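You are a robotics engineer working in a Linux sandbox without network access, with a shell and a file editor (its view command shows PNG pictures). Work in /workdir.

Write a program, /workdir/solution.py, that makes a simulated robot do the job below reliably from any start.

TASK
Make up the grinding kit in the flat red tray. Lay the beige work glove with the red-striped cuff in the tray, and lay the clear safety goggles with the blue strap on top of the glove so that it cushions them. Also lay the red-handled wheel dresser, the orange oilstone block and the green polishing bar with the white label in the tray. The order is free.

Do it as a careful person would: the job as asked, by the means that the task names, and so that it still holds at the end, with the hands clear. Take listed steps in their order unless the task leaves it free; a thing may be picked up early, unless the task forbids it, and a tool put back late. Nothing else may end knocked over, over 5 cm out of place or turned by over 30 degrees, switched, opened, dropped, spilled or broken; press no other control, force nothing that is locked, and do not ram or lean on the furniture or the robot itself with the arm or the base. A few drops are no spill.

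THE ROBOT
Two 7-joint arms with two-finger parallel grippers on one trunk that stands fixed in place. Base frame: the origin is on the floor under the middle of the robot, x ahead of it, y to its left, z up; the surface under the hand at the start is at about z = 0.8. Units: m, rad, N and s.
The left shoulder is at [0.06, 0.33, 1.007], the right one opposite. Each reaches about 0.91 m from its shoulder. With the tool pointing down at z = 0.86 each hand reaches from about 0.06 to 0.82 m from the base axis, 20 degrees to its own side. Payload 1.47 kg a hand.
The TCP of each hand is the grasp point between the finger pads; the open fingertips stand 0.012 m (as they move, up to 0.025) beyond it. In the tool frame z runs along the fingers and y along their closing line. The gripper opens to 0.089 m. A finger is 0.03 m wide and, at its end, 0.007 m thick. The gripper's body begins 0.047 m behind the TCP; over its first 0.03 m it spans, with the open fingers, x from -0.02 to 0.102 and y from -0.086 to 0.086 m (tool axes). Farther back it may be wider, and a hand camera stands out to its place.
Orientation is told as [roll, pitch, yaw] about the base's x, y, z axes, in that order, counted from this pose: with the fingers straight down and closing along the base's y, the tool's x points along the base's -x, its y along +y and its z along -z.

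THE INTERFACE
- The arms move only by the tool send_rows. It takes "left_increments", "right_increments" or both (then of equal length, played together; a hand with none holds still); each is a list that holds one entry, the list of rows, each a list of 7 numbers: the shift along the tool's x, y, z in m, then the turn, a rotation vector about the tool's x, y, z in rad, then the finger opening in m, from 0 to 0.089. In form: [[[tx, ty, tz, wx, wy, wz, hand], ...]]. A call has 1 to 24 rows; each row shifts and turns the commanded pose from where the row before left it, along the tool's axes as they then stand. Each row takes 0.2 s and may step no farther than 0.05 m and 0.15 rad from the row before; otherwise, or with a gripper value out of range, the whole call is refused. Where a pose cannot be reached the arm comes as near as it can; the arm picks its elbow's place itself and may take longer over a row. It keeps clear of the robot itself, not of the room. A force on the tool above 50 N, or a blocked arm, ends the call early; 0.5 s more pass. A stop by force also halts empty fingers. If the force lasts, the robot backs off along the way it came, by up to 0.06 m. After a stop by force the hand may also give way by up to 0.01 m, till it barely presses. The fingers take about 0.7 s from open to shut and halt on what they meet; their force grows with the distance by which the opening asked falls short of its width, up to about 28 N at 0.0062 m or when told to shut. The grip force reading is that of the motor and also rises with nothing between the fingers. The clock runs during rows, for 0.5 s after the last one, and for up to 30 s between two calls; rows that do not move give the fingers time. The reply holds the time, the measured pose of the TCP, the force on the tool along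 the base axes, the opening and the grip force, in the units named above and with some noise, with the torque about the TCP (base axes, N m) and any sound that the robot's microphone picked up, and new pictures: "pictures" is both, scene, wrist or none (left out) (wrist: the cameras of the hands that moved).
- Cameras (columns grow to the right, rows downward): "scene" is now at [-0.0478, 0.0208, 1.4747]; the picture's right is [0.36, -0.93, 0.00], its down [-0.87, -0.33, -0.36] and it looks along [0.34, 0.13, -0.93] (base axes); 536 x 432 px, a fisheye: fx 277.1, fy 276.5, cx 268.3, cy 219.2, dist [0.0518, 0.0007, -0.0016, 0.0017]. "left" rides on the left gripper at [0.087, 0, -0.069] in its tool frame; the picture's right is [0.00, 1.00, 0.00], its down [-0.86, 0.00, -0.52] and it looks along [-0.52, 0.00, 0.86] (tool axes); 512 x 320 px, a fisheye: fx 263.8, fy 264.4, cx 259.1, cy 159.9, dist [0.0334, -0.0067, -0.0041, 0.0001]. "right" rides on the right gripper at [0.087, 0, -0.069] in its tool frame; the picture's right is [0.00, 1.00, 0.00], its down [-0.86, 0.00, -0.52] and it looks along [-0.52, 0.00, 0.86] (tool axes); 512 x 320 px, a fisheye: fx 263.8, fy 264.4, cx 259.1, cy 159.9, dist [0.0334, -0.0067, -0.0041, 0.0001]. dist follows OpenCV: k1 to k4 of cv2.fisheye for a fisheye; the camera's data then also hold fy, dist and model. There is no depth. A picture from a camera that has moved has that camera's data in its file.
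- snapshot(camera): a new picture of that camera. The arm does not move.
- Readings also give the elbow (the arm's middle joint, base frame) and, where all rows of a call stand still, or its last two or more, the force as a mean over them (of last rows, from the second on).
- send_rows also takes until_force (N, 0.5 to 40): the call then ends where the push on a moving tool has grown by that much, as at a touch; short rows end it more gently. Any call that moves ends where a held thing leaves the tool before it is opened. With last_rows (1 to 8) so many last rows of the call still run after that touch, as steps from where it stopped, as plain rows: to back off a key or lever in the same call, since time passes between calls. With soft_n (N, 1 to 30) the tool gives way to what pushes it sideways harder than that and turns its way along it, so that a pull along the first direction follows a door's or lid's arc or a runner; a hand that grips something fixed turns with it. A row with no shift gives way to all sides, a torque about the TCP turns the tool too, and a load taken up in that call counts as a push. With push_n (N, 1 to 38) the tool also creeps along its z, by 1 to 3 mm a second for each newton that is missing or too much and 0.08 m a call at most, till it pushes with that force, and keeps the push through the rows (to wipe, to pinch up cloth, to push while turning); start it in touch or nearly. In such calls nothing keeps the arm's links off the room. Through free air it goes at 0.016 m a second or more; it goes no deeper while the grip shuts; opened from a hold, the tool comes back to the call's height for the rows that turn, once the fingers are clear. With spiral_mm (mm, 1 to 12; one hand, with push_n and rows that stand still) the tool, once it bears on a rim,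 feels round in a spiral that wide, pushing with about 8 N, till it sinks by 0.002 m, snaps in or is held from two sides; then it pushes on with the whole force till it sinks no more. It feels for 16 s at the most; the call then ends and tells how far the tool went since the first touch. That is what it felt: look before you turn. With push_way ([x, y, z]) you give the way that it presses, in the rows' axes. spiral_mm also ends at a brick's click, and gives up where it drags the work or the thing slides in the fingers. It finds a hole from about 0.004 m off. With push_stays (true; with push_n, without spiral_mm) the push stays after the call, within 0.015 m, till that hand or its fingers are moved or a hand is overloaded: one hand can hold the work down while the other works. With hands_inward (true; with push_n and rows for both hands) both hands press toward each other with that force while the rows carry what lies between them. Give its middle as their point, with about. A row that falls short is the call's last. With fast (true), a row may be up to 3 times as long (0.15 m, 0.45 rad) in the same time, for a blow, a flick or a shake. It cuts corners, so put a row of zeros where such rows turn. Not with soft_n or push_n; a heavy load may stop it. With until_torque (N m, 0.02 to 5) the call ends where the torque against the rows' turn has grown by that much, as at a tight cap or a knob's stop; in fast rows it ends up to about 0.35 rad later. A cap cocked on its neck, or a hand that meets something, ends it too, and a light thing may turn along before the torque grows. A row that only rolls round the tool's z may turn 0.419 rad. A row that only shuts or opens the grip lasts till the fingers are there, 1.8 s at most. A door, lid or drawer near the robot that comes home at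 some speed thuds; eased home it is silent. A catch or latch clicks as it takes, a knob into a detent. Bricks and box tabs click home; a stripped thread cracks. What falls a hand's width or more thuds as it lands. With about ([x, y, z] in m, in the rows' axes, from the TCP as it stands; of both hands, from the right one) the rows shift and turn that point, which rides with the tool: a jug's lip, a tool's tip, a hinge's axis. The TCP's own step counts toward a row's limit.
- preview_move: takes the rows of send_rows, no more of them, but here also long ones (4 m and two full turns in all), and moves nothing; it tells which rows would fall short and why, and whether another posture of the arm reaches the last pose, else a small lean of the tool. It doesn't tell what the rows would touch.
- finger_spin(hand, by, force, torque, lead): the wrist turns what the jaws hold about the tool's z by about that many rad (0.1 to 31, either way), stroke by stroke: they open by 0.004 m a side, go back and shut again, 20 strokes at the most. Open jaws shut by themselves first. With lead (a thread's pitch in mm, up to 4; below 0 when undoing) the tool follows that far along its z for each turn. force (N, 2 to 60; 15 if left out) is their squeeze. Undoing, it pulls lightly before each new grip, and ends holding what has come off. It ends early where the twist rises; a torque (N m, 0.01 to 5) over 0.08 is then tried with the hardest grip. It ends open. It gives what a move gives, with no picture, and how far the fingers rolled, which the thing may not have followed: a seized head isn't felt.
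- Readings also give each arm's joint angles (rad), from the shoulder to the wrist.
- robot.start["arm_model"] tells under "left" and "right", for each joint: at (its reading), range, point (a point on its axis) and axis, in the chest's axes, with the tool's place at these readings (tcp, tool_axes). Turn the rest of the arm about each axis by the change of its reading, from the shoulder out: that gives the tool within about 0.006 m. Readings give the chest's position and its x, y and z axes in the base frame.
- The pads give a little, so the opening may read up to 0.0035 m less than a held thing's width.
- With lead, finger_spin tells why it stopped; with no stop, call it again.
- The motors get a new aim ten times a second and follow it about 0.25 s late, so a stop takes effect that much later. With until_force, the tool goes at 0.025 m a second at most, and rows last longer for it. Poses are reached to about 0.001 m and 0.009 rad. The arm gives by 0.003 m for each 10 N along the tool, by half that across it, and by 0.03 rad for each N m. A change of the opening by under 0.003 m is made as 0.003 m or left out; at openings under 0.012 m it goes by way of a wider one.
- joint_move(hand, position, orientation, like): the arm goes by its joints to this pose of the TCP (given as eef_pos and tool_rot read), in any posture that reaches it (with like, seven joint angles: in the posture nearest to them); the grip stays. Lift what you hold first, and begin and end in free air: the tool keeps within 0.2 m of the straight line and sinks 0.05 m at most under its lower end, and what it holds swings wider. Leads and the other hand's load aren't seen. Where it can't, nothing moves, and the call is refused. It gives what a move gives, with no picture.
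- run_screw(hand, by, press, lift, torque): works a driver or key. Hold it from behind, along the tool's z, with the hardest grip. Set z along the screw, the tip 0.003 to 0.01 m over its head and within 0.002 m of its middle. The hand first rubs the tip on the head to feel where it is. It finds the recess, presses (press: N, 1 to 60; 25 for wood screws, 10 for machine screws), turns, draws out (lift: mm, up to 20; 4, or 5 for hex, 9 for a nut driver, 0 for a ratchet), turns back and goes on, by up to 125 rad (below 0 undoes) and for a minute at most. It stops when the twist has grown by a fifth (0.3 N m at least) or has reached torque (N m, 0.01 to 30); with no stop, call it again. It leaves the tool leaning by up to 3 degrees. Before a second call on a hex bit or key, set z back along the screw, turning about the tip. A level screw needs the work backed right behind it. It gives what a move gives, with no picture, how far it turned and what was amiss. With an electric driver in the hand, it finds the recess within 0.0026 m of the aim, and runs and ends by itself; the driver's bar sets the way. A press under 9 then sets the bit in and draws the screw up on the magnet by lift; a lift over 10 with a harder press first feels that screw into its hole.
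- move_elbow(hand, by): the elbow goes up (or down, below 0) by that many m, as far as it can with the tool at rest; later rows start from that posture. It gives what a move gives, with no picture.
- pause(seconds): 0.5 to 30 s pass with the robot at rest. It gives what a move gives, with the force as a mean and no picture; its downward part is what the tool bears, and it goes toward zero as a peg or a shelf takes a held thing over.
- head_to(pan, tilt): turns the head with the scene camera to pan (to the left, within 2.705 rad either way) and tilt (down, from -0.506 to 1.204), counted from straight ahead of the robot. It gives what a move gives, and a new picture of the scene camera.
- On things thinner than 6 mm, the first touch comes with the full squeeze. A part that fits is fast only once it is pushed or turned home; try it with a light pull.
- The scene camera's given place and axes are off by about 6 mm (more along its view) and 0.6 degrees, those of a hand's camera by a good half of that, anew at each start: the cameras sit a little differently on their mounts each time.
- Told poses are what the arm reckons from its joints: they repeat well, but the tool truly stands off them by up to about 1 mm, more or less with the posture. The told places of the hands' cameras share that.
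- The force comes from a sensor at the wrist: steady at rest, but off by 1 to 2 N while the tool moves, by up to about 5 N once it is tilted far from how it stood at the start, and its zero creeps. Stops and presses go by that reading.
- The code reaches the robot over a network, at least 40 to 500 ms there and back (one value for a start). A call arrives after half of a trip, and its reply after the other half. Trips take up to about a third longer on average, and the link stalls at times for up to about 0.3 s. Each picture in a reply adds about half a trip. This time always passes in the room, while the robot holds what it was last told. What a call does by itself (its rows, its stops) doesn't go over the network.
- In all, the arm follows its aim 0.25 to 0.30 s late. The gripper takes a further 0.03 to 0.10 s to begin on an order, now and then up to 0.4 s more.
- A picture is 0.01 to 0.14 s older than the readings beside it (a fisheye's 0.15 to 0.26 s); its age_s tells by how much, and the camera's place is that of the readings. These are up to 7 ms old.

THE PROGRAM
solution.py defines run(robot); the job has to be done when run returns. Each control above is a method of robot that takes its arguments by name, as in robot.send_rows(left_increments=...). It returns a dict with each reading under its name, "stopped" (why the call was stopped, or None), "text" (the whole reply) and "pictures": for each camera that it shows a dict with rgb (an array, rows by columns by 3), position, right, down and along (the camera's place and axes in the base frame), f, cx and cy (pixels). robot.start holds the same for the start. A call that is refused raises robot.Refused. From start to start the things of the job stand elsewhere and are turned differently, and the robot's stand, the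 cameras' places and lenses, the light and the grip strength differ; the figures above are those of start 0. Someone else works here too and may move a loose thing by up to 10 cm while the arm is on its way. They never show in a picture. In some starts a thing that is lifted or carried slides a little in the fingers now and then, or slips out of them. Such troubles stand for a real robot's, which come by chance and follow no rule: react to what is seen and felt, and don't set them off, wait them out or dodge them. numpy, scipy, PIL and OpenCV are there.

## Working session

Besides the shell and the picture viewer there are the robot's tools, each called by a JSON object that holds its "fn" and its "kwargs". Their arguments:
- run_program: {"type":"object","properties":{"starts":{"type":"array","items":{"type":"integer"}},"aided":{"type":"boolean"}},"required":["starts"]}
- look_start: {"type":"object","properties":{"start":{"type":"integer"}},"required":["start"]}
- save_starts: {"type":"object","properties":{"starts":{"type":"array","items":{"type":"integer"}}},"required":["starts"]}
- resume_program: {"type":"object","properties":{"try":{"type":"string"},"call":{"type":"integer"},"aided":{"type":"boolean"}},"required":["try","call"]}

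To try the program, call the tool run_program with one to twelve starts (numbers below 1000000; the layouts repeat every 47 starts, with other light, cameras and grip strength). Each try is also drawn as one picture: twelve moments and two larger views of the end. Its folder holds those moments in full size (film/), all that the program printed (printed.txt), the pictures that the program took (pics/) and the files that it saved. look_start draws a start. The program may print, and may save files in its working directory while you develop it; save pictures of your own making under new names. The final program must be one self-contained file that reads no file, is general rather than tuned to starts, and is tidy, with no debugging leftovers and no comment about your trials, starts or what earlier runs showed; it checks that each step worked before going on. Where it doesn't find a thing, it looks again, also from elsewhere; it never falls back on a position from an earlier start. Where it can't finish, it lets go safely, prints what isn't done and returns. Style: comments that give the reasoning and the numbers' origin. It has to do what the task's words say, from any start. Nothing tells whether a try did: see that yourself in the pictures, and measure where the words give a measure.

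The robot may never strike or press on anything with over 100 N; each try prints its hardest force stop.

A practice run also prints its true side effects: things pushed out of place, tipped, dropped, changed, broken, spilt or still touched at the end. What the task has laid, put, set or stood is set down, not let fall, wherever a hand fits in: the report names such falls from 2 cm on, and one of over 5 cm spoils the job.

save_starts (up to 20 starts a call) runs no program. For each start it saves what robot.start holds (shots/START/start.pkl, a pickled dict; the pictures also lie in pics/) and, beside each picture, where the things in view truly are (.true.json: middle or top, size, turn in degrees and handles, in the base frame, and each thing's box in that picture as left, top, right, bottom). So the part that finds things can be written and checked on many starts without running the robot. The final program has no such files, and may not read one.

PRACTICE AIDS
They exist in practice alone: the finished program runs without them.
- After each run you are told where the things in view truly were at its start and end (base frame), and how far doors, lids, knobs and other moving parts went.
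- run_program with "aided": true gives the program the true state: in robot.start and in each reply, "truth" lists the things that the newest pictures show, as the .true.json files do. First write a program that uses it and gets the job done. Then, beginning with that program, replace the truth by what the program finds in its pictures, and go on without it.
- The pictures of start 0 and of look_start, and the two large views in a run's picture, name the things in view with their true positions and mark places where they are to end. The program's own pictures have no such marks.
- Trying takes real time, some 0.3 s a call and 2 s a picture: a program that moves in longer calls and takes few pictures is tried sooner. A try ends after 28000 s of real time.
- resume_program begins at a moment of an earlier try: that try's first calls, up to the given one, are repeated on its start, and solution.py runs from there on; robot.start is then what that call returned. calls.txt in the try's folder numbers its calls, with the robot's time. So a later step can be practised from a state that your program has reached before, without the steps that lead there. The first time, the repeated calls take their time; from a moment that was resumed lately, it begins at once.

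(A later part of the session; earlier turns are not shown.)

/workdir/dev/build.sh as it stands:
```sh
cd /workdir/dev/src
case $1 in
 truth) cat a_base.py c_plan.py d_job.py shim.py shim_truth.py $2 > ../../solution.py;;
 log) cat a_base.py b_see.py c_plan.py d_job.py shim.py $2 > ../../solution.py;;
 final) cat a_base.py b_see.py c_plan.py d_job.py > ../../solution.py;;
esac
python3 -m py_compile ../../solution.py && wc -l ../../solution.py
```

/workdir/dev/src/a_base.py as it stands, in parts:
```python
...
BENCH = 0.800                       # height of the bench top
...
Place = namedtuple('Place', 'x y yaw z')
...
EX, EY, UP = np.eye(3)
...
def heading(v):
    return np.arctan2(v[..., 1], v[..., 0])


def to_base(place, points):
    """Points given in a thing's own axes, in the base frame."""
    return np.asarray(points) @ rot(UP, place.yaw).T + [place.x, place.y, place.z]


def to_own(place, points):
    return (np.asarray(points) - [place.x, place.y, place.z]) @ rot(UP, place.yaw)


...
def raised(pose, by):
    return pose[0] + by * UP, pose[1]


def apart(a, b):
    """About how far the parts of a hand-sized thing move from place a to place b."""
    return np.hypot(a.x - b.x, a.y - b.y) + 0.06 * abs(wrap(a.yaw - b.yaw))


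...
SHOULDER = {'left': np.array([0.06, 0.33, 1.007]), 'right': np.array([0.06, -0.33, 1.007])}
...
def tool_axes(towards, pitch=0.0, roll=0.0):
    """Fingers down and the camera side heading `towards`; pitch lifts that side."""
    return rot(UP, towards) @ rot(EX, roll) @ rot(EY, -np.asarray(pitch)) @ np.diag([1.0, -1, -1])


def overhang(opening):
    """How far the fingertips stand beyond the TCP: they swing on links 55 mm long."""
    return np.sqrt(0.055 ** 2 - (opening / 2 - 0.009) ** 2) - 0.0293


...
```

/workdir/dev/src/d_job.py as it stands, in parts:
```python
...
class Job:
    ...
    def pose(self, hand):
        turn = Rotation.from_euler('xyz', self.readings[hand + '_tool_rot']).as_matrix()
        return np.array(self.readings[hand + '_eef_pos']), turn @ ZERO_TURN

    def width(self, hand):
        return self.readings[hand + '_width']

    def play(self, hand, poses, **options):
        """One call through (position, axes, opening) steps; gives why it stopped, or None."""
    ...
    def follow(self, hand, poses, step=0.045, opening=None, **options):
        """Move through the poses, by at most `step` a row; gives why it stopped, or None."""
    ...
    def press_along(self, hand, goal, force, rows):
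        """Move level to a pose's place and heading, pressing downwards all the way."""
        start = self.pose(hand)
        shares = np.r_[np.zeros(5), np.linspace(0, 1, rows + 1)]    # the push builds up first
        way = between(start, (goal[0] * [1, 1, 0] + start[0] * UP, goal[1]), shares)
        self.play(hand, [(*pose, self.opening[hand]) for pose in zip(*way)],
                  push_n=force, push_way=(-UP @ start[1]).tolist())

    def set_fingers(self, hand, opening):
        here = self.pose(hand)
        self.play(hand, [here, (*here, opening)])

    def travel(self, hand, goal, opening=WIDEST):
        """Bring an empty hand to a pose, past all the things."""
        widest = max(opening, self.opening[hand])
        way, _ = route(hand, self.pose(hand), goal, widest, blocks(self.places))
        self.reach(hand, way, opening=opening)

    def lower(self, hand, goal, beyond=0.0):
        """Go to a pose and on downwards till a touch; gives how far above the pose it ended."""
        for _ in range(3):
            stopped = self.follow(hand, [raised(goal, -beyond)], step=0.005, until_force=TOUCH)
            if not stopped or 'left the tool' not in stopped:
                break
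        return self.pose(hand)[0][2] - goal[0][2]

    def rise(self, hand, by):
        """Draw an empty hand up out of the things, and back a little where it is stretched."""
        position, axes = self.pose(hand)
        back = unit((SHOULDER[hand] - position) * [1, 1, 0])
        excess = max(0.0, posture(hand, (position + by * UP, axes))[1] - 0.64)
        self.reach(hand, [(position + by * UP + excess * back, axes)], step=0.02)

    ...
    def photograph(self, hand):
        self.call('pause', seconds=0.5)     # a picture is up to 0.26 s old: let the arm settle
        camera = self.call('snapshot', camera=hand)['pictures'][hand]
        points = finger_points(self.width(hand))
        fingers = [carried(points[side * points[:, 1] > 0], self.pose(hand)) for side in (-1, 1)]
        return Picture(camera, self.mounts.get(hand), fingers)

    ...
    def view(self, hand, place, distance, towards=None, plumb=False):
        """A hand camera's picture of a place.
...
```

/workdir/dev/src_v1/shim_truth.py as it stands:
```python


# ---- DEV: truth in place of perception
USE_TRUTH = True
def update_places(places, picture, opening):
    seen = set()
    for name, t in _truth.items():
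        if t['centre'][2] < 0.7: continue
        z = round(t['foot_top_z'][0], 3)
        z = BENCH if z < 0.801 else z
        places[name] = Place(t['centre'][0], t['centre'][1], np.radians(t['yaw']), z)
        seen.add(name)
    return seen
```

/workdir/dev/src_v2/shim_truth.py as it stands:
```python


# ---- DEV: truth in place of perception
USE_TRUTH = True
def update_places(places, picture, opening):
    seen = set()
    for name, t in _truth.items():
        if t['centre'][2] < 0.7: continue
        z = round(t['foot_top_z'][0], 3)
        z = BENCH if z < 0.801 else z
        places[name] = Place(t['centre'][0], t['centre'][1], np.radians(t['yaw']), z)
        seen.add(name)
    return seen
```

```bash
cd /workdir; python3 dev/t25.py '032_*' | cut -c1-150; ls runs | tail -15; ls runs/032_start15 | head -30; cat dev/ev.sh dev/pv.py
```

```text
start0/ z0.832 c6 move u-138 v  58 t   0 at [-80   0] tip [49, 40] | t7 77 -> t14 57 real u-47 v10 t0 
start0/ z0.832 c5 move u-111 v  46 t   0 at [-15   0] tip [57, 45] | t14 57 -> t0 26 real u-85 v33 t-3 
start0/ z0.832 c6 move u-138 v  57 t   0 at [-45   0] tip [54, 44] | t8 73 -> t14 59 real u-44 v9 t-5 
start0/ z0.832 c4 move u-139 v  57 t   0 at [-15   0] tip [57, 45] | t14 59 -> t0 26 real u-103 v42 t-2 
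start0/ z0.832 c8 move u-139 v  57 t -20 at [-80   0] tip [56, 43] | t5 82 -> t15 65 real u-36 v22 t3 
start0/ z0.832 c5 move u-165 v  68 t   0 at [-15   0] tip [58, 45] | t15 65 -> t0 26 real u-109 v57 t4 
start0/ z0.800 c2 move u -42 v -43 t   0 at [-15   0] tip [45, 45] | t0 26 -> t0 26 real u-36 v-40 t0 
start1/ z0.802 c2 move u -30 v   1 t   0 at [-14  -3] tip [50, 50] | t0 29 -> t0 29 real u-26 v2 t0 
start1/ z0.802 c2 move u -27 v -11 t  20 at [-14  -3] tip [50, 50] | t0 29 -> t0 29 real u-21 v-11 t14 
start10 z0.832 c2 move u   0 v  60 t   0 at [-15   0] tip [81, 59] | t13 64 -> t20 63 real u4 v11 t-4 
start10 z0.832 c2 move u   0 v  60 t   0 at [-15   0] tip [81, 58] | t20 63 -> t0 26 real u1 v33 t-6 
start13 z0.832 c5 move u  23 v  56 t  20 at [-15   0] tip [65, 46] | t6 64 -> t0 26 real u8 v22 t-7 
start13 z0.832 c4 move u  45 v 111 t   0 at [-15   0] tip [70, 45] | t6 64 -> t0 26 real u26 v36 t-6 
start13 z0.832 c3 move u -63 v  64 t -20 at [-16   3] tip [81, 61] | t14 91 -> t0 53 real u-13 v56 t-8 
start13 z0.802 c2 move u -30 v  -1 t -20 at [-15   0] tip [48, 48] | t0 53 -> t0 29 real u-18 v3 t-15 
start15 z0.832 c4 move u  24 v  55 t  20 at [-15   0] tip [63, 45] | t6 64 -> t0 26 real u12 v24 t-6 
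start15 z0.832 c4 move u 139 v  57 t   0 at [-15   0] tip [71, 45] | t13 64 -> t0 26 real u48 v-2 t-6 
start15 z0.832 c12 move u -58 v 138 t   0 at [-15  32] tip [74, 28] | t6 69 -> t3 68 real u-16 v-2 t-12 tray 4
start15 z0.825 c11 move u -57 v 138 t   0 at [-44  32] tip [71, 54] | t3 68 -> t0 64 real u-43 v107 t-6 tray 114
start15 z0.825 c12 move u -58 v 138 t   0 at [-45  35] tip [69, 54] | t0 64 -> t2 65 real u-44 v108 t-8 tray 116
start15 z0.825 c16 move u -85 v  85 t   0 at [-45  35] tip [67, 34] | t2 65 -> t11 56 real u-5 v23 t6 tray 4
start15 z0.825 c10 move u -35 v  83 t   0 at [-45  35] tip [56, 48] | t11 56 -> t24 56 real u-21 v56 t4 tray 58
start15 z0.825 c27 move u   0 v-150 t   0 at [ 50 -42] tip [70, 22] | t24 56 -> t13 55 real u-1 v-0 t0 
start15 z0.825 c28 move u  -0 v-149 t   0 at [ 50 -42] tip [66, 22] | t13 55 -> t12 56 real u0 v-0 t0 
start15 z0.825 c28 move u   0 v-150 t   0 at [ 50 -42] tip [66, 22] | t12 56 -> t14 55 real u0 v-0 t0 
start15 none
start17 z0.832 c2 move u  -0 v  60 t   0 at [-15   0] tip [72, 64] | t12 64 -> t0 26 real u18 v22 t-6 
start17 z0.832 c2 move u -23 v  56 t   0 at [-15   0] tip [67, 47] | t9 64 -> t0 26 real u-5 v1 t0 
start18 z0.832 c3 move u  -0 v 120 t   0 at [-15   0] tip [77, 42] | t17 68 -> t4 30 real u-9 v3 t-25 
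start18 z0.800 c4 move u -58 v 139 t   0 at [-15   0] tip [45, 44] | t0 29 -> t0 26 real u-48 v133 t0 
start18 z0.832 c13 move u -64 v -64 t   0 at [-15   0] tip [75, 61] | t2 65 -> t20 63 real u-63 v-86 t11 
start18 z0.832 c5 move u -27 v  12 t -20 at [-15   0] tip [73, 65] | t20 63 -> t20 64 real u-8 v-3 t-2 
start18 z0.832 c5 move u -28 v  11 t -20 at [-15   0] tip [74, 65] | t20 64 -> t20 64 real u-6 v-5 t-2 
start18 z0.832 c5 move u -21 v  22 t -20 at [-15   0] tip [73, 64] | t20 64 -> t20 64 real u2 v-1 t-2 
start18 z0.832 c5 move u -56 v  23 t   0 at [-15   0] tip [73, 62] | t20 64 -> t20 64 real u-5 v-0 t0 
start18 z0.832 c5 move u -56 v  23 t   0 at [-15   0] tip [74, 62] | t20 64 -> t20 64 real u-5 v-1 t0 
start18 z0.832 c5 move u -55 v  24 t   0 at [-15   0] tip [74, 63] | t20 64 -> t20 64 real u-3 v-1 t0 
start18 z0.832 c4 move u -56 v  23 t   0 at [-15   0] tip [73, 62] | t20 64 -> t20 64 real u-9 v-2 t0 
start18 none
start2/ z0.832 c4 move u  23 v  55 t  20 at [-15   0] tip [66, 45] | t13 64 -> t0 26 real u3 v1 t-1 
start2/ z0.800 c4 move u   0 v  60 t   0 at [-15   0] tip [45, 45] | t0 26 -> t0 26 real u1 v58 t0 
start3/ z0.832 c10 move u  55 v -24 t  20 at [-15   0] tip [79, 72] | t6 70 -> t20 63 real u70 v-26 t12 
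start3/ z0.832 c6 move u -27 v -11 t   0 at [-15   0] tip [71, 63] | t20 63 -> t20 63 real u-20 v-11 t5 
start3/ z0.832 c4 move u  21 v  21 t   0 at [-15   0] tip [70, 66] | t20 63 -> t20 63 real u15 v8 t-2 
start3/ z0.832 c5 move u -28 v  11 t   0 at [-15   0] tip [71, 61] | t20 63 -> t19 63 real u-3 v-1 t1 
start3/ z0.832 c4 move u -28 v  12 t   0 at [-15   0] tip [71, 63] | t19 63 -> t19 63 real u-5 v-2 t0 
start3/ z0.832 c4 move u -28 v  12 t   0 at [-15   0] tip [69, 63] | t19 63 -> t20 63 real u-4 v-0 t0 
start3/ z0.832 c4 move u  21 v  21 t   0 at [-15   0] tip [72, 65] | t20 63 -> t19 64 real u10 v3 t-5 
start3/ z0.832 c5 move u  21 v  21 t  20 at [-15   0] tip [69, 60] | t19 64 -> t4 33 real u18 v24 t0 
start3/ z0.800 c2 move u -21 v -21 t   0 at [-15   0] tip [45, 44] | t0 26 -> t0 26 real u-19 v-20 t0 
start5/ z0.832 c12 move u 138 v  58 t  40 at [ 54 -11] tip [71, 52] | t6 79 -> t0 29 real u113 v44 t37 
start5/ z0.832 c6 move u  23 v  56 t -60 at [0 6] tip [76, 68] | t20 83 -> t0 29 real u-1 v42 t-9 
start5/ z0.825 c6 move u  12 v  28 t -40 at [-15   3] tip [50, 50] | t0 29 -> t0 29 real u18 v23 t-36 
start6/ z0.832 c2 move u  -0 v  60 t   0 at [-15   0] tip [70, 62] | t13 64 -> t0 26 real u8 v16 t-4 
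start6/ z0.832 c2 move u  -0 v  60 t   0 at [-15   0] tip [72, 45] | t13 64 -> t0 26 real u0 v-1 t1 
start8/ z0.832 c5 move u -27 v  11 t   0 at [-14   3] tip [83, 77] | t15 72 -> t0 29 real u-21 v47 t-5 
start8/ z0.802 c2 move u -23 v -55 t   0 at [-12   6] tip [52, 51] | t0 29 -> t0 29 real u-22 v-54 t0 
031_start54
031_start56
031_start59
032_start0
032_start1
032_start10
032_start13
032_start15
032_start17
032_start18
032_start2
032_start3
032_start5
032_start6
032_start8
calls.txt
film
film.png
log.txt
pics
printed.txt
solution.py
view_005_scene.pkl
view_009_right.pkl
view_012_right.pkl
view_015_right.pkl
view_020_left.pkl
view_023_left.pkl
view_026_left.pkl
view_030_left.pkl
view_033_left.pkl
view_045_left.pkl
view_048_left.pkl
view_051_left.pkl
view_058_left.pkl
view_062_left.pkl
view_075_left.pkl
view_078_left.pkl
view_081_left.pkl
view_088_left.pkl
view_091_left.pkl
view_095_left.pkl
view_107_left.pkl
view_110_left.pkl
view_113_left.pkl
# ev.sh run : events and truth at each picture, compact
python3 - "$@" <<'P'
import sys,re,glob
name=sys.argv[2] if len(sys.argv)>2 else 'glove'
lo,hi=(int(sys.argv[3]),int(sys.argv[4])) if len(sys.argv)>4 else (0,9999)
n=0;last=None
for l in open(glob.glob('/workdir/runs/'+sys.argv[1]+'/log.txt')[0]):
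    m=re.match(r' *(\d+) +([\d.]+) ',l)
    if m: n=int(m.group(1))
    if not lo<=n<=hi: continue
    if 'PICTURE' in l:
        t=' '.join(re.findall(r'(?:%s|tray)\([^)]*\)'%name,l))
        if t!=last: print(n,l.split()[3],t)
        last=t
    elif re.match(r'(DROP|Setback|Not|The)',l) or re.match(r' +(FREE|ARRANGE|PLAN|SEEN) (%s|from)'%name,l): print(n,re.sub(r' +',' ',l.rstrip())[:170])
P
import sys,pickle,glob,cv2,numpy as np
def views(pat): return [f for f in sorted(glob.glob('/workdir/runs/'+pat))]
def sheet(ims,cols,out='/workdir/dev/v/a.png'):
    h=max(i.shape[0] for i in ims);w=max(i.shape[1] for i in ims)
    M=np.zeros(((len(ims)+cols-1)//cols*h,cols*w,3),np.uint8)
    for k,i in enumerate(ims): M[k//cols*h:k//cols*h+i.shape[0],k%cols*w:k%cols*w+i.shape[1]]=i
    cv2.imwrite(out,M[:,:,::-1])
if __name__=='__main__':
    ims=[]
    for p in sys.argv[2:]:
        for f in views(p+'*.pkl'):
            d=pickle.load(open(f,'rb')); im=np.array(d['picture']['rgb']); cv2.putText(im,f[14:],(2,12),0,0.4,(255,255,0)); ims.append(im)
    sheet(ims,int(sys.argv[1]))
```

```bash
cd /workdir; bash dev/ev.sh 032_start15 glove 100 200 | cut -c1-150; ls runs/032_start15/view_1[0-9]*
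```

```text
102 DROP [0.41 0.01 0.98] ([0.474, 0.025], -179.0, 6, 0.869)
102 Setback: .
102  PLAN glove NONE [0.407 0.014 0. 0.8 ]
107 left glove(0.474 0.025 -179 z0.791-0.869 t6) tray(0.547 -0.123 5 z0.800-0.825 t0)
107  SEEN glove:hump 0.487 0.037 -175 z0.800 shown 1.00 match 0.53 doubt 6 moved 266
110  PLAN glove NONE [ 0.485 0.035 -3.108 0.832]
113  FREE glove [ 0.485 0.035 -3.105 0.832] ('left', np.float64(12.3), array([ 0.548, -0.101, -3.105, 0.802]), array([-0.015, 0.032, 0.047])) (2.7s)
117  PLAN glove [ 0.548 -0.101 -3.105 0.802] right cost 0.6 open 0.089 pick [-0. -0.26 2.99] hold [-0. -0.44 3.19] at [0.119 0.036 0.035] spot [ 0.025
124 right glove(0.490 0.028 169 z0.798-0.868 t3) tray(0.549 -0.127 6 z0.800-0.825 t0)
124  SEEN glove:hump 0.494 0.026 158 z0.800 shown 0.82 match 0.68 doubt 5 moved 163
127  SEEN glove 0.495 0.026 168 z0.800 shown 1.00 match 0.77 doubt 5 moved 12
127  PLAN glove NONE [0.495 0.026 2.935 0.825]
132  FREE glove [0.497 0.026 2.933 0.825] ('left', np.float64(11.1), array([ 0.524, -0.121, 2.933, 0.802]), array([-0.044, 0.032, 0.047])) (2.7s)
136  PLAN glove [ 0.524 -0.121 2.933 0.802] left cost 1.0 open 0.089 pick [-0. -0.26 2.99] hold [-0. -0.44 3.19] at [0.119 0.036 0.035] spot [-0.025 0
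139 left glove(0.510 -0.086 163 z0.797-0.864 t0) tray(0.546 -0.241 -2 z0.800-0.825 t0)
139  SEEN glove 0.513 -0.087 159 z0.802 shown 1.00 match 0.67 doubt 5 moved 45
139  PLAN glove NONE [ 0.513 -0.087 2.783 0.832]
144  FREE glove [ 0.513 -0.087 2.813 0.825] ('right', np.float64(12.1), array([ 0.523, -0.236, 2.813, 0.802]), array([-0.045, 0.035, 0.045])) (2.7s)
149  PLAN glove [ 0.523 -0.236 2.813 0.802] right cost 1.0 open 0.089 pick [-0. -0.26 2.99] hold [-0. -0.44 3.19] at [0.119 0.036 0.035] spot [-0.025 
153 right glove(0.517 -0.202 155 z0.799-0.865 t2) tray(0.530 -0.356 -10 z0.800-0.825 t0)
153  SEEN glove 0.520 -0.199 155 z0.800 shown 0.95 match 0.84 doubt 4 moved 44
153  PLAN glove NONE [ 0.52 -0.199 2.701 0.825]
156  FREE glove [ 0.52 -0.2 2.706 0.825] ('right', np.float64(15.5), array([ 0.561, -0.313, 2.706, 0.802]), array([-0.045, 0.035, 0.045])) (2.7s)
161  PLAN glove [ 0.561 -0.313 2.706 0.802] right cost 0.8 open 0.089 pick [-0. -0.26 2.99] hold [-0. -0.44 3.19] at [0.119 0.036 0.035] spot [-0.025 
165 right glove(0.512 -0.225 161 z0.794-0.856 t11) tray(0.532 -0.353 -9 z0.800-0.825 t0)
169  SEEN glove 0.540 -0.222 162 z0.802 shown 1.00 match 0.85 doubt 13 moved -1
172  SEEN glove 0.519 -0.216 162 z0.802 shown 1.00 match 0.88 doubt 4 moved 22
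172  PLAN glove NONE [ 0.519 -0.216 2.826 0.825]
175  FREE glove [ 0.52 -0.216 2.826 0.825] ('right', np.float64(10.4), array([ 0.527, -0.306, 2.826, 0.802]), array([-0.045, 0.035, 0.045])) (2.9s)
180  PLAN glove [ 0.527 -0.306 2.826 0.802] right cost 0.6 open 0.089 pick [-0. -0.26 2.99] hold [-0. -0.44 3.19] at [0.119 0.036 0.035] spot [-0.025 
184 right glove(0.515 -0.285 165 z0.798-0.856 t24) tray(0.536 -0.411 -10 z0.800-0.825 t0)
184  SEEN glove 0.523 -0.275 166 z0.802 shown 0.97 match 0.87 doubt 4 moved 35
184  PLAN glove NONE [ 0.523 -0.275 2.895 0.825]
187  FREE glove [ 0.523 -0.276 2.889 0.825] ('left', np.float64(27.2), array([ 0.56 , -0.131, 2.889, 0.8 ]), array([ 0.05 , -0.042, 0.049])) (2.8s)
193  PLAN glove [ 0.56 -0.131 2.889 0.8 ] right cost 1.9 open 0.089 pick [-0. -0.26 2.99] hold [-0. -0.44 3.19] at [0.119 0.036 0.035] spot [-0.045 0.
200 right glove(0.516 -0.285 165 z0.791-0.855 t13) tray(0.536 -0.411 -10 z0.800-0.825 t0)
200  SEEN glove:hump 0.531 -0.262 168 z0.800 shown 0.73 match 0.70 doubt 5 moved 137
runs/032_start15/view_107_left.pkl
runs/032_start15/view_110_left.pkl
runs/032_start15/view_113_left.pkl
runs/032_start15/view_124_right.pkl
runs/032_start15/view_127_right.pkl
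runs/032_start15/view_132_left.pkl
runs/032_start15/view_139_left.pkl
runs/032_start15/view_144_right.pkl
runs/032_start15/view_153_right.pkl
runs/032_start15/view_156_right.pkl
runs/032_start15/view_165_right.pkl
runs/032_start15/view_169_scene.pkl
runs/032_start15/view_172_right.pkl
runs/032_start15/view_175_right.pkl
runs/032_start15/view_184_right.pkl
runs/032_start15/view_187_right.pkl
```

```bash
cd /workdir; python3 dev/pv.py 2 032_start15/view_110 032_start15/view_113 032_start15/view_127 032_start15/view_132 032_start15/view_156 032_start15/view_175
```

```text
(no output)
```

View /workdir/dev/v/a.png

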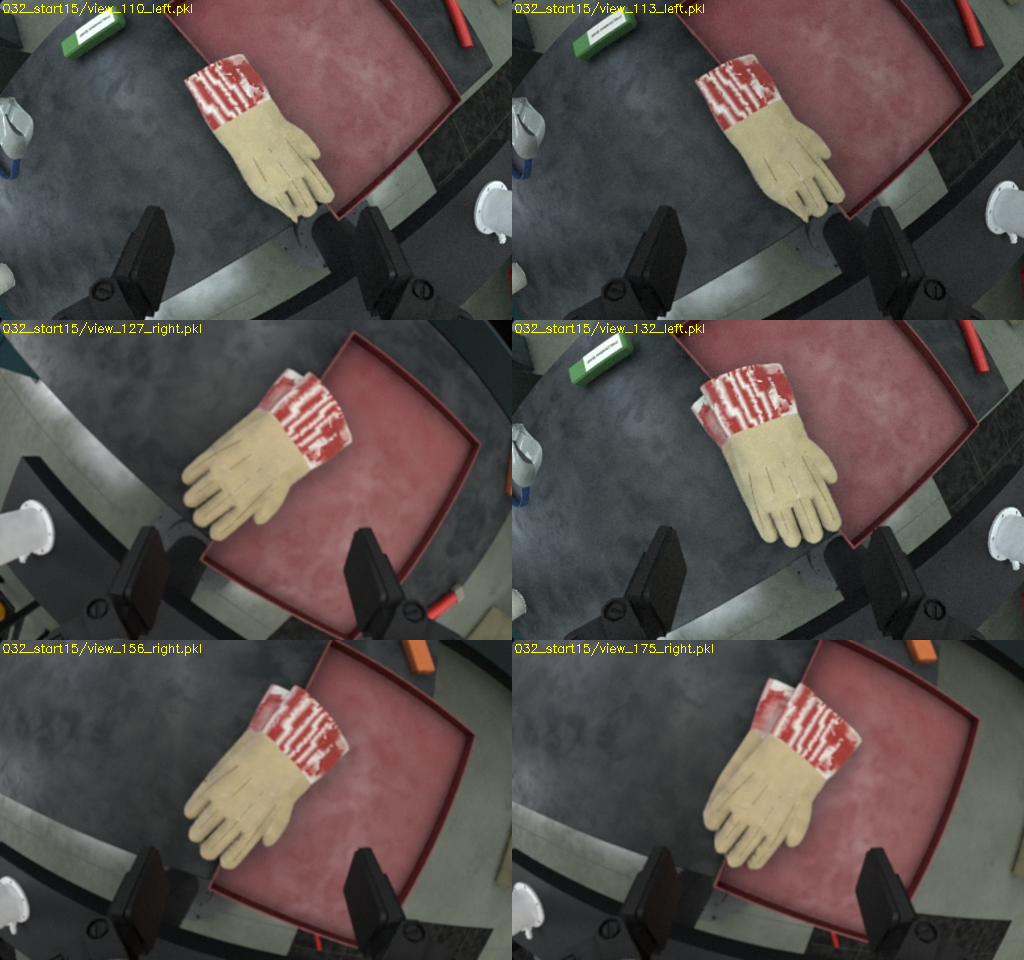

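```bash
cd /workdir; sed -n 128,140p runs/032_start15/log.txt | cut -c1-100 >/dev/null; grep -nE "^ *(12[6-9]|13[0-9]) " runs/032_start15/log.txt | cut -c1-190; head -3 runs/032_start15/calls.txt; sed -n 130,136p runs/032_start15/calls.txt | cut -c1-120; ls dev/x*.py; grep -l "resume\|robot.start" dev/x*.py; cat dev/x15.py | head -40
```

```text
155:127  296.0 PICTURE right view<inspect<approach glove(0.490 0.028 169 z0.798-0.868 t3) tray(0.549 -0.127 6 z0.800-0.825 t0) goggles(0.791 0.447 18 z0.799-0.876 t1) dresser(0.488 -0.411 -2
158:128  300.5 r park<view<inspect            n0   p [0.1711, -0.6195, 1.1198] r [0.0, -0.0, 1.94] F [-0.2, 0.1, -0.1] w 0.0888 q [-1.2, -0.5, -0.0, 2.1, -0.0, 1.6, 0.0] 
159:129  306.1 l reach<travel<view            n24  p [0.4467, 0.0764, 1.0763] r [-0.0, 0.45, 2.61] F [-1.5, 0.3, 0.2] w 0.0888 q [-0.5, -0.7, 0.9, 2.2, 0.7, 1.0, -0.4] 
160:130  307.3 l reach<travel<view            n2   p [0.4585, 0.0532, 1.0738] r [-0.0, 0.47, 2.54] F [-1.3, 0.5, 0.1] w 0.0888 q [-0.5, -0.6, 0.9, 2.2, 0.7, 0.9, -0.5] 
161:132  308.6 PICTURE left view<inspect<free glove(0.490 0.028 169 z0.798-0.868 t3) tray(0.549 -0.127 6 z0.800-0.825 t0) goggles(0.791 0.447 18 z0.799-0.876 t1) dresser(0.488 -0.411 -20 z0.
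163:133  316.4 l reach<travel<slide           n12  p [0.533, -0.014, 0.9167] r [-0.0, 0.15, 1.75] F [0.0, 0.2, 0.5] w 0.0701 q [-0.2, 0.6, 1.0, 1.7, -0.5, 1.0, -0.5] 
164:134  319.5 l lower<slide<free             n15 u3.0 p [0.5333, -0.0153, 0.8707] r [0.0, 0.15, 1.75] F [-0.6, -0.1, 0.4] w 0.0701 q [-0.2, 0.6, 0.9, 1.8, -0.5, 0.9, -0.5] STOP stopped in r
165:135  325.1 l press_along<slide<free       n24 p6 p [0.5615, -0.1608, 0.8536] r [-0.0, 0.15, 1.76] F [-1.5, 3.6, 4.9] w 0.0715 q [0.3, 1.0, 0.8, 1.1, -0.6, 1.1, -0.4] 
166:136  326.5 l reach<rise<slide             n3   p [0.5603, -0.1616, 0.8907] r [-0.0, 0.15, 1.75] F [-0.4, -0.1, -0.4] w 0.0701 q [0.3, 0.9, 0.8, 1.1, -0.6, 1.2, -0.4] 
168:137  329.7 l reach<travel<view            n9   p [0.4906, -0.0896, 1.0528] r [0.0, 0.47, 2.37] F [-1.5, 0.6, 0.2] w 0.0888 q [-0.1, 0.1, 0.9, 1.9, -0.2, 0.7, 0.1] 
169:139  331.0 PICTURE left view<inspect<approach glove(0.510 -0.086 163 z0.797-0.864 t0) tray(0.546 -0.241 -2 z0.800-0.825 t0) goggles(0.791 0.447 18 z0.799-0.876 t1) dresser(0.486 -0.417 -
1 3.8 s joint_move
2 7.6 s joint_move
3 9.1 s head_to
130 307.3 s send_rows
131 308.6 s pause
132 308.9 s snapshot
133 316.4 s send_rows
134 319.5 s send_rows
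135 325.1 s send_rows
136 326.5 s send_rows
dev/x1.py
dev/x10.py
dev/x11.py
dev/x12.py
dev/x13.py
dev/x14.py
dev/x15.py
dev/x16.py
dev/x17.py
dev/x2.py
dev/x3.py
dev/x4.py
dev/x5.py
dev/x6.py
dev/x7.py
dev/x8.py
dev/x9.py
dev/xs.py
dev/xsec.py
dev/x12.py
dev/x13.py
dev/x15.py
dev/x16.py
dev/x17.py

def gt(job):
    t=[t for t in job.readings['truth'] if t['name']=='work gloves'][0]
    return Place(*t['centre'][:2],np.radians(t['yaw']),BENCH),t
def _run(robot):
    global GLOVE_SLANT
    job=Job(robot); job.survey(); h='left'; job.calibrate(h)
    rng=np.random.default_rng(int(abs(np.sum(robot.start['pictures']['scene']['rgb'].astype(int))))+SEED)
    job.inspect(h,'glove'); g0=job.places['glove']; g0=g0._replace(x=max(g0.x,0.45))
    for trial in range(NT):
        g=job.places['glove']
        if apart(g,g0)>0.03:
            tr=job.places['tray']; spot=Place(*to_own(tr,[g0.x,g0.y,0])[:2],g0.yaw-tr.yaw,0)
            c,hand,press=plan_slide(job.places,g0)
            if hand: job.slide_glove(Plan(c,hand,PRESS_OPENING,press,press,spot))
            job.inspect(h,'glove'); g=job.places['glove']
        t=gt(job)[1]
        if t['foot_top_z'][1]>0.832 or t['tilt']>10: print('> NOT FLAT',t['foot_top_z']); break
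        ob=blocks(job.places,['glove'])
        for _ in range(30):
            u,v,GLOVE_SLANT,tw,pi,push=draw(rng)
            HOLD['glove']=HOLD['glove']._replace(middle=(u,v,0.0255))
            steps=pinching(tw,pi); pick=steps[0][0]+rot(UP,-GLOVE_SLANT)@(0.026*EY),steps[0][1]
            if max(effort(h,pose_at(g,p),WIDEST,ob) for p in (pick,steps[-1],raised(steps[-1],0.11)))<4: break
        else: print('> no option'); break
        tag='u %.0f v %.0f sl %.2f tw %d pi %.2f push %d'%(u*1e3,v*1e3,GLOVE_SLANT,tw,pi,push)
        plan=Plan(0,h,WIDEST,pick,steps[-1][:2],None,steps)
        job.travel(h,raised(pose_at(g,pick),0.04)); ta=gt(job)[0]
        if np.hypot(ta.x-g.x,ta.y-g.y)>0.02: job.inspect(h,'glove'); continue
        try: short=job.descend('glove',plan,beyond=0.008)
        except Setback as s: print('  @ TOP',tag); job.rise(h,0.05); job.inspect(h,'glove'); continue
        job.reach(h,[raised(pose_at(g,p),short+0.003) for p in (pick,steps[0])],step=0.004)
        p1,_=gt(job); o1=to_own(ta,to_base(p1,[u,0.055,0]))
        job.play(h,[steps[0]]*4+steps,push_n=float(push)); w1=job.width(h); t1=gt(job)[1]
        job.set_fingers(h,0); w2=job.width(h); f2=job.readings[h+'_force'][2]
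        start=job.pose(h); job.follow(h,[raised(start,0.03)],step=0.01)
        tent=gt(job)[1]['tilt']>30
        if tent: job.follow(h,[raised(start,0.115)],step=0.012)
        p3,t3=gt(job); w3=job.width(h); ok=t3['foot_top_z'][0]>0.81
        job.call('pause',seconds=0.5); job.call('snapshot',camera=h); F=job.readings[h+'_force'][2]; Tq=np.array(job.readings[h+'_wrist_torque'])@rot(UP,g.yaw)
```

```bash
cd /workdir/dev; cat > x18.py <<'E'

def tp(job,name):
    n={'glove':'work gloves','tray':'red tray'}[name]
    t=[t for t in job.readings['truth'] if t['name'] in (n,name)][0]
    return Place(*(t.get('centre') or t['top'])[:2],np.radians(t['yaw']),BENCH),t
def _run0(robot):
    job=Job(robot); h='left'; job.parked={'right'}
    job.photograph(h)
    for (u,v,du,dv,push) in MOVES:
        g,t=tp(job,'glove'); tr,_=tp(job,'tray'); job.places={'tray':tr,'glove':g}
        tw=0 if np.cos(g.yaw)>0 else np.pi
        axes=tool_axes(np.pi/2 if 0 else g.yaw-np.pi/2)
        press=np.array([u,v,0.026+overhang(0.07)])
        start=(to_base(g,press),axes); end=(to_base(g,press+[du,dv,0]),axes)
        job.travel(h,raised(start,0.06),0.07); job.lower(h,start,0.02); z0=job.pose(h)[0][2]
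        job.press_along(h,end,push,12); z1=job.pose(h)[0][2]; F=job.readings[h+'_force']
        job.rise(h,0.06); job.view(h,g,0.34,None,True)
        g2,t2=tp(job,'glove'); tr2,_=tp(job,'tray')
        print('MOVE',(u,v,du,dv,push),'tip %.0f %.0f'%((z0-.819)*1e3,(z1-.819)*1e3),F,'real',(to_own(g,[g2.x,g2.y,0])[:2]*1e3).round(),'t',t2['tilt'],t2['foot_top_z'],'tray %.0f'%(apart(tr,tr2)*1e3))
MOVES=[(-0.015,0.058,0,0.05,6),(-0.015,0.058,0,0.05,6),(-0.015,0.058,0,0.05,6)]
E
bash build.sh log ../x18.py
```

```text
1611 ../../solution.py
```

{"fn": "resume_program", "kwargs": {"try": "032_start15", "call": 132, "aided": true}}

```text
start 15: the program ran to its end; ended at 383 s after 29 calls; force stops 0; side effects: work gloves was dropped, not set down; picture: runs/033_start15/film.png
truly, at the start (base frame, m): work gloves middle [0.55, 0.436, 0.813], turned -73.0 degrees; tray top [0.547, -0.123, 0.802], turned 5.0 degrees; safety goggles middle [0.791, 0.447, 0.837], turned 18.0 degrees; wheel dresser middle [0.488, -0.411, 0.812], turned -20.0 degrees; oilstone middle [0.833, -0.387, 0.81], turned 28.0 degrees; polishing bar middle [0.801, 0.165, 0.815], turned 80.0 degrees; red tray middle [0.547, -0.123, 0.812], turned 5.0 degrees
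truly, at the end (base frame, m): work gloves middle [0.492, 0.038, 0.832], turned 172.0 degrees; tray top [0.549, -0.127, 0.802], turned 6.0 degrees; safety goggles middle [0.791, 0.447, 0.837], turned 18.0 degrees; wheel dresser middle [0.488, -0.411, 0.812], turned -20.0 degrees; oilstone middle [0.833, -0.387, 0.81], turned 28.0 degrees; polishing bar middle [0.801, 0.165, 0.815], turned 80.0 degrees; red tray middle [0.549, -0.127, 0.812], turned 6.0 degrees
MOVE (-0.015, 0.058, 0, 0.05, 6) tip 45 18 [-0.1, -0.4, -0.2] real [-1. -5.] t 8 [0.796, 0.871] tray 0
MOVE (-0.015, 0.058, 0, 0.05, 6) tip 48 19 [-0.1, -0.1, -0.1] real [ 2. -3.] t 7 [0.797, 0.87] tray 0
MOVE (-0.015, 0.058, 0, 0.05, 6) tip 48 21 [-0.3, -0.1, -0.5] real [-1. -2.] t 9 [0.796, 0.868] tray 0
```

```bash
cd /workdir/dev; cat > x19.py <<'E'

def tp(job,name):
    n={'glove':'work gloves','tray':'red tray'}[name]
    t=[t for t in job.readings['truth'] if t['name'] in (n,name)][0]
    return Place(*(t.get('centre') or t['top'])[:2],np.radians(t['yaw']),BENCH),t
def _run0(robot):
    job=Job(robot); h='left'; job.parked={'right'}
    job.photograph(h)
    g,t=tp(job,'glove'); tr,_=tp(job,'tray'); job.places={'tray':tr,'glove':g}
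    def say(tag):
        job.photograph(h); g2,t2=tp(job,'glove'); print('S',tag,'z %.3f w %.4f'%(job.pose(h)[0][2],job.width(h)),job.readings[h+'_force'],t2['centre'],t2['yaw'],t2['tilt'],t2['foot_top_z'])
    axes=tool_axes(g.yaw+TW)
    grip=(to_base(g,[U,0,0.04]),axes)
    job.travel(h,raised(grip,0.07)); job.lower(h,grip); say('down')
    job.set_fingers(h,0); say('shut')
    p=job.pose(h); job.follow(h,[raised(p,0.07)],step=0.012); say('up')
    d=np.array([tr.x-g.x,tr.y-g.y,0])
    job.follow(h,[(p[0]+d+0.07*UP,p[1])],step=0.03); say('over')
    job.lower(h,(p[0]+d,p[1]),0.02); say('landed')
    job.set_fingers(h,0.089); say('open'); job.rise(h,0.07)
    for k in range(2):
        g,t=tp(job,'glove'); job.places['glove']=g; job.view(h,g,0.34,None,True); say('view')
        if t['foot_top_z'][1]<0.835: break
        axes=tool_axes(g.yaw-np.pi/2); press=np.array([-0.015,0,0.026+overhang(0.07)])
        start=(to_base(g,press),axes); end=(to_base(g,press+[0,0.06,0]),axes)
        job.travel(h,raised(start,0.07),0.07); job.lower(h,start,0.02); job.press_along(h,end,6,10); job.rise(h,0.06); say('flattened')
U=0.07; TW=0
E
bash build.sh log ../x19.py
```

```text
1618 ../../solution.py
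```

{"fn": "resume_program", "kwargs": {"try": "032_start15", "call": 113, "aided": true}}

```text
start 15: the program crashed; ended at 272 s after 8 calls; force stops 0; side effects: work gloves is still touched; work gloves was dropped, not set down; picture: runs/034_start15/film.png
truly, at the start (base frame, m): work gloves middle [0.55, 0.436, 0.813], turned -73.0 degrees; tray top [0.547, -0.123, 0.802], turned 5.0 degrees; safety goggles middle [0.791, 0.447, 0.837], turned 18.0 degrees; wheel dresser middle [0.488, -0.411, 0.812], turned -20.0 degrees; oilstone middle [0.833, -0.387, 0.81], turned 28.0 degrees; polishing bar middle [0.801, 0.165, 0.815], turned 80.0 degrees; red tray middle [0.547, -0.123, 0.812], turned 5.0 degrees
truly, at the end (base frame, m): work gloves middle [0.475, 0.012, 0.828], turned -179.0 degrees; tray top [0.549, -0.131, 0.802], turned 6.0 degrees; safety goggles middle [0.791, 0.447, 0.837], turned 18.0 degrees; wheel dresser middle [0.488, -0.411, 0.812], turned -20.0 degrees; oilstone middle [0.833, -0.387, 0.81], turned 28.0 degrees; polishing bar middle [0.801, 0.165, 0.815], turned 80.0 degrees; red tray middle [0.549, -0.131, 0.812], turned 6.0 degrees
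S down z 0.859 w 0.0888 [-0.2, -0.1, 0.4] [0.475, 0.022, 0.829] -178.0 8 [0.791, 0.866]
Traceback (most recent call last):
  File "solution.py", line 1587, in run
    with contextlib.redirect_stdout(buf): _run0(robot)
                                          ~~~~~^^^^^^^
  File "solution.py", line 1606, in _run0
    job.set_fingers(h,0); say('shut')
    ~~~~~~~~~~~~~~~^^^^^
  File "solution.py", line 1094, in set_fingers
    self.play(hand, [here, (*here, opening)])
    ~~~~~~~~~^^^^^^^^^^^^^^^^^^^^^^^^^^^^^^^^
  File "solution.py", line 1052, in play
    return self.call('send_rows', **{hand + '_increments': [rows]}, **options)['stopped']
           ~~~~~~~~~^^^^^^^^^^^^^^^^^^^^^^^^^^^^^^^^^^^^^^^^^^^^^^^^^^^^^^^^^^
  File "solution.py", line 1534, in _call
    P=self.pose(h); print('      HELD',self.current,np.round((np.array(t['centre'])-P[0])@P[1]*1e3).astype(int),'yaw',t['yaw'],'tilt',t['tilt'],t['foot_top_z'])
                                                                       ~^^^^^^^^^^
KeyError: 'centre'
```

```bash
cd /workdir/dev; sed -i "s/job=Job(robot); h='left'; job.parked={'right'}/job=Job(robot); job.current='glove'; h='left'; job.parked={'right'}/" x19.py; bash build.sh log ../x19.py; ls ../runs | tail -3
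```

```text
1618 ../../solution.py
032_start8
033_start15
034_start15
```

{"fn": "resume_program", "kwargs": {"try": "032_start15", "call": 113, "aided": true}}

```text
start 15: the program ran to its end; ended at 346 s after 49 calls; force stops 0; side effects: tray was pushed out of place; work gloves was dropped, not set down; picture: runs/035_start15/film.png
truly, at the start (base frame, m): work gloves middle [0.55, 0.436, 0.813], turned -73.0 degrees; tray top [0.547, -0.123, 0.802], turned 5.0 degrees; safety goggles middle [0.791, 0.447, 0.837], turned 18.0 degrees; wheel dresser middle [0.488, -0.411, 0.812], turned -20.0 degrees; oilstone middle [0.833, -0.387, 0.81], turned 28.0 degrees; polishing bar middle [0.801, 0.165, 0.815], turned 80.0 degrees; red tray middle [0.547, -0.123, 0.812], turned 5.0 degrees
truly, at the end (base frame, m): work gloves middle [0.494, -0.079, 0.832], turned -162.0 degrees; tray top [0.601, -0.241, 0.802], turned 18.0 degrees; safety goggles middle [0.791, 0.447, 0.837], turned 18.0 degrees; wheel dresser middle [0.489, -0.448, 0.812], turned 14.0 degrees; oilstone middle [0.833, -0.387, 0.81], turned 28.0 degrees; polishing bar middle [0.801, 0.165, 0.815], turned 80.0 degrees; red tray middle [0.601, -0.241, 0.812], turned 18.0 degrees
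S down z 0.870 w 0.0888 [0.3, -0.1, -0.3] [0.474, 0.023, 0.83] -179.0 7 [0.791, 0.868]
S shut z 0.876 w 0.0199 [-0.5, 3.5, 12.2] [0.479, 0.005, 0.833] -173.0 21 [0.792, 0.873]
S up z 0.910 w 0.0000 [-0.2, -0.2, -0.3] [0.474, 0.028, 0.83] -172.0 0 [0.792, 0.868]
S over z 0.946 w 0.0000 [0.1, -0.3, -0.1] [0.474, 0.028, 0.83] -172.0 0 [0.792, 0.868]
S landed z 0.856 w 0.0000 [-0.3, -0.1, -0.3] [0.474, 0.028, 0.83] -172.0 0 [0.792, 0.868]
S open z 0.856 w 0.0883 [-0.2, -0.3, -0.1] [0.474, 0.028, 0.83] -172.0 0 [0.792, 0.868]
S view z 1.051 w 0.0883 [-1.4, 0.5, 0.4] [0.474, 0.028, 0.83] -172.0 0 [0.792, 0.868]
S flattened z 0.912 w 0.0696 [-0.1, -0.5, -0.3] [0.482, -0.026, 0.83] -167.0 0 [0.789, 0.871]
S view z 1.051 w 0.0883 [-1.1, 0.3, 0.1] [0.482, -0.026, 0.83] -167.0 0 [0.789, 0.871]
S flattened z 0.911 w 0.0696 [-0.2, -0.2, -0.2] [0.494, -0.079, 0.832] -162.0 2 [0.79, 0.875]
```

```bash
cd /workdir/dev; cat > x20.py <<'E'

def tp(job,name):
    n={'glove':'work gloves','tray':'red tray'}[name]
    t=[t for t in job.readings['truth'] if t['name'] in (n,name)][0]
    return Place(*(t.get('centre') or t['top'])[:2],np.radians(t['yaw']),BENCH),t
def _run0(robot):
    job=Job(robot); job.current='glove'; h='left'; job.parked={'right'}
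    job.photograph(h)
    g,t=tp(job,'glove'); tr,_=tp(job,'tray'); job.places={'tray':tr,'glove':g}
    job.travel(h,(np.array([0.45,0.2,1.0]),job.pose(h)[1]))
    spot=to_base(tr,[0.1,-0.115,0.002+overhang(0.015)]); hold=spot,tool_axes(heading(spot-SHOULDER['right'])-0.9)
    job.travel('right',raised(hold,0.05),0.015); job.lower('right',hold,0.005)
    p=job.pose('right'); job.play('right',[(*p,0.015)]*8,push_n=15,push_stays=True); print('HOLD',job.readings['right_force'])
    for (u,v,du,dv,push) in MOVES:
        g,t=tp(job,'glove'); tr,_=tp(job,'tray'); job.places={'tray':tr,'glove':g}
        axes=tool_axes(g.yaw-np.pi/2)
        press=np.array([u,v,0.026+overhang(0.07)])
        start=(to_base(g,press),axes); end=(to_base(g,press+[du,dv,0]),axes)
        job.travel(h,raised(start,0.06),0.07); job.lower(h,start,0.02); z0=job.pose(h)[0][2]
        job.press_along(h,end,push,14); z1=job.pose(h)[0][2]; F=job.readings[h+'_force']
        job.rise(h,0.08); job.travel(h,(start[0]*[1,1,0]+[0,0.05,1.0],axes)); job.photograph(h)
        g2,t2=tp(job,'glove'); tr2,_=tp(job,'tray')
        print('MOVE',(u,v,du,dv,push),'tip %.0f %.0f'%((z0-.819)*1e3,(z1-.819)*1e3),F,job.readings['right_force'],'real',(to_own(g,[g2.x,g2.y,0])[:2]*1e3).round(),'t',t2['tilt'],t2['foot_top_z'],'tray %.0f'%(apart(tr,tr2)*1e3))
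        if t2['foot_top_z'][1]<0.835: break
    job.rise('right',0.06)
MOVES=[(-0.015,0,-0.03,0.08,6),(-0.015,0,-0.03,0.08,6),(-0.015,0,-0.03,0.06,6)]
E
bash build.sh log ../x20.py
```

```text
1617 ../../solution.py
```

{"fn": "resume_program", "kwargs": {"try": "032_start15", "call": 113, "aided": true}}

```text
start 15: the program ran to its end; ended at 328 s after 30 calls; force stops 0; side effects: work gloves was dropped, not set down; picture: runs/036_start15/film.png
truly, at the start (base frame, m): work gloves middle [0.55, 0.436, 0.813], turned -73.0 degrees; tray top [0.547, -0.123, 0.802], turned 5.0 degrees; safety goggles middle [0.791, 0.447, 0.837], turned 18.0 degrees; wheel dresser middle [0.488, -0.411, 0.812], turned -20.0 degrees; oilstone middle [0.833, -0.387, 0.81], turned 28.0 degrees; polishing bar middle [0.801, 0.165, 0.815], turned 80.0 degrees; red tray middle [0.547, -0.123, 0.812], turned 5.0 degrees
truly, at the end (base frame, m): work gloves middle [0.49, -0.007, 0.829], turned 177.0 degrees; tray top [0.548, -0.123, 0.802], turned 5.0 degrees; safety goggles middle [0.791, 0.447, 0.837], turned 18.0 degrees; wheel dresser middle [0.488, -0.411, 0.812], turned -20.0 degrees; oilstone middle [0.833, -0.387, 0.81], turned 28.0 degrees; polishing bar middle [0.801, 0.165, 0.815], turned 80.0 degrees; red tray middle [0.548, -0.123, 0.812], turned 5.0 degrees
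HOLD [-6.5, -2.1, 14.0]
MOVE (-0.015, 0, -0.03, 0.08, 6) tip 58 35 [-0.1, -0.4, -0.2] [-6.4, -2.1, 15.3] real [ -4. -10.] t 2 [0.798, 0.87] tray 1
MOVE (-0.015, 0, -0.03, 0.08, 6) tip 51 34 [-0.2, -0.3, 0.0] [-6.1, -2.2, 15.3] real [-15.  31.] t 21 [0.797, 0.861] tray 0
MOVE (-0.015, 0, -0.03, 0.06, 6) tip 53 29 [-1.5, 3.2, 5.1] [-6.0, -2.1, 15.2] real [-4.  9.] t 22 [0.798, 0.859] tray 0
```

```bash
cd /workdir/dev; sed -i 's/^MOVES=.*/MOVES=[(-0.015,0,-0.03,0.08,14),(-0.015,0,-0.03,0.08,14),(-0.015,0,-0.03,0.06,14)]/; s/push_n=15,push_stays/push_n=25,push_stays/' x20.py; bash build.sh log ../x20.py
```

```text
1617 ../../solution.py
```

{"fn": "resume_program", "kwargs": {"try": "032_start15", "call": 113, "aided": true}}

```text
start 15: the program crashed; ended at 334 s after 33 calls; force stops 0; side effects: work gloves was dropped, not set down; picture: runs/037_start15/film.png
truly, at the start (base frame, m): work gloves middle [0.55, 0.436, 0.813], turned -73.0 degrees; tray top [0.547, -0.123, 0.802], turned 5.0 degrees; safety goggles middle [0.791, 0.447, 0.837], turned 18.0 degrees; wheel dresser middle [0.488, -0.411, 0.812], turned -20.0 degrees; oilstone middle [0.833, -0.387, 0.81], turned 28.0 degrees; polishing bar middle [0.801, 0.165, 0.815], turned 80.0 degrees; red tray middle [0.547, -0.123, 0.812], turned 5.0 degrees
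truly, at the end (base frame, m): work gloves middle [0.52, -0.026, 0.842], turned -167.0 degrees; tray top [0.55, -0.123, 0.802], turned 6.0 degrees; safety goggles middle [0.791, 0.447, 0.837], turned 18.0 degrees; wheel dresser middle [0.488, -0.411, 0.812], turned -20.0 degrees; oilstone middle [0.833, -0.387, 0.81], turned 28.0 degrees; polishing bar middle [0.801, 0.165, 0.815], turned 80.0 degrees; red tray middle [0.55, -0.123, 0.812], turned 6.0 degrees
HOLD [-6.4, -2.1, 24.0]
MOVE (-0.015, 0, -0.03, 0.08, 14) tip 59 29 [-3.6, 7.3, 10.1] [-5.7, -1.3, 24.9] real [-12.  24.] t 26 [0.8, 0.857] tray 0
MOVE (-0.015, 0, -0.03, 0.08, 14) tip 51 29 [-4.4, 8.7, 13.3] [-4.5, -1.9, 25.8] real [-8. -0.] t 17 [0.788, 0.88] tray 1
MOVE (-0.015, 0, -0.03, 0.06, 14) tip 51 31 [-1.7, 3.7, 12.6] [-4.4, -1.9, 25.7] real [-23.  31.] t 11 [0.801, 0.883] tray 0
Traceback (most recent call last):
  File "solution.py", line 1587, in run
    with contextlib.redirect_stdout(buf): _run0(robot)
                                          ~~~~~^^^^^^^
  File "solution.py", line 1616, in _run0
    job.rise('right',0.06)
    ~~~~~~~~^^^^^^^^^^^^^^
  File "solution.py", line 1115, in rise
    self.reach(hand, [(position + by * UP + excess * back, axes)], step=0.02)
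    ~~~~~~~~~~^^^^^^^^^^^^^^^^^^^^^^^^^^^^^^^^^^^^^^^^^^^^^^^^^^^^^^^^^^^^^^^
  File "solution.py", line 1082, in reach
    raise Setback(f'the {hand} hand did not get where it was sent ({stopped})')
<run_path>.Setback: the right hand did not get where it was sent (None)
```

```bash
cd /workdir; ls runs/037_start15/*.pkl; python3 dev/pv.py 2 037_start15/view_ ; tail -5 runs/037_start15/log.txt | cut -c1-220
```

```text
runs/037_start15/view_002_left.pkl
runs/037_start15/view_016_left.pkl
runs/037_start15/view_024_left.pkl
runs/037_start15/view_032_left.pkl
 29  328.7 l reach<rise<_run0             n3   p [0.546, -0.051, 0.9297] r [0.0, 0.01, -1.47] F [0.1, -0.5, -0.4] w 0.0701 q [-1.7, -1.0, 1.7, 1.3, 1.0, 1.5, 1.8] 
 30  331.2 l reach<travel<_run0           n7   p [0.5089, 0.0533, 1.0001] r [0.0, -0.0, -1.47] F [0.1, -0.3, -0.5] w 0.0888 q [-1.5, -0.9, 1.5, 1.7, 0.9, 1.6, 1.7] 
 32  332.5 PICTURE left _run0<run<<module> glove(0.520 -0.026 -167 z0.801-0.883 t11) tray(0.550 -0.123 6 z0.800-0.825 t0) goggles(0.791 0.447 18 z0.799-0.876 t1) dresser(0.488 -0.411 -20 z0.800-0.823 t0) stone(0.833 -0.3
MOVE (-0.015, 0, -0.03, 0.06, 14) tip 51 31 [-1.7, 3.7, 12.6] [-4.4, -1.9, 25.7] real [-23.  31.] t 11 [0.801, 0.883] tray 0
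 33  334.3 r reach<rise<_run0             n3   p [0.6571, -0.2288, 0.869] r [-0.0, 0.0, 2.41] F [-0.4, -0.3, -0.1] w 0.0156 q [-0.4, 0.7, 0.7, 1.6, -0.5, 1.1, 1.2] 
```

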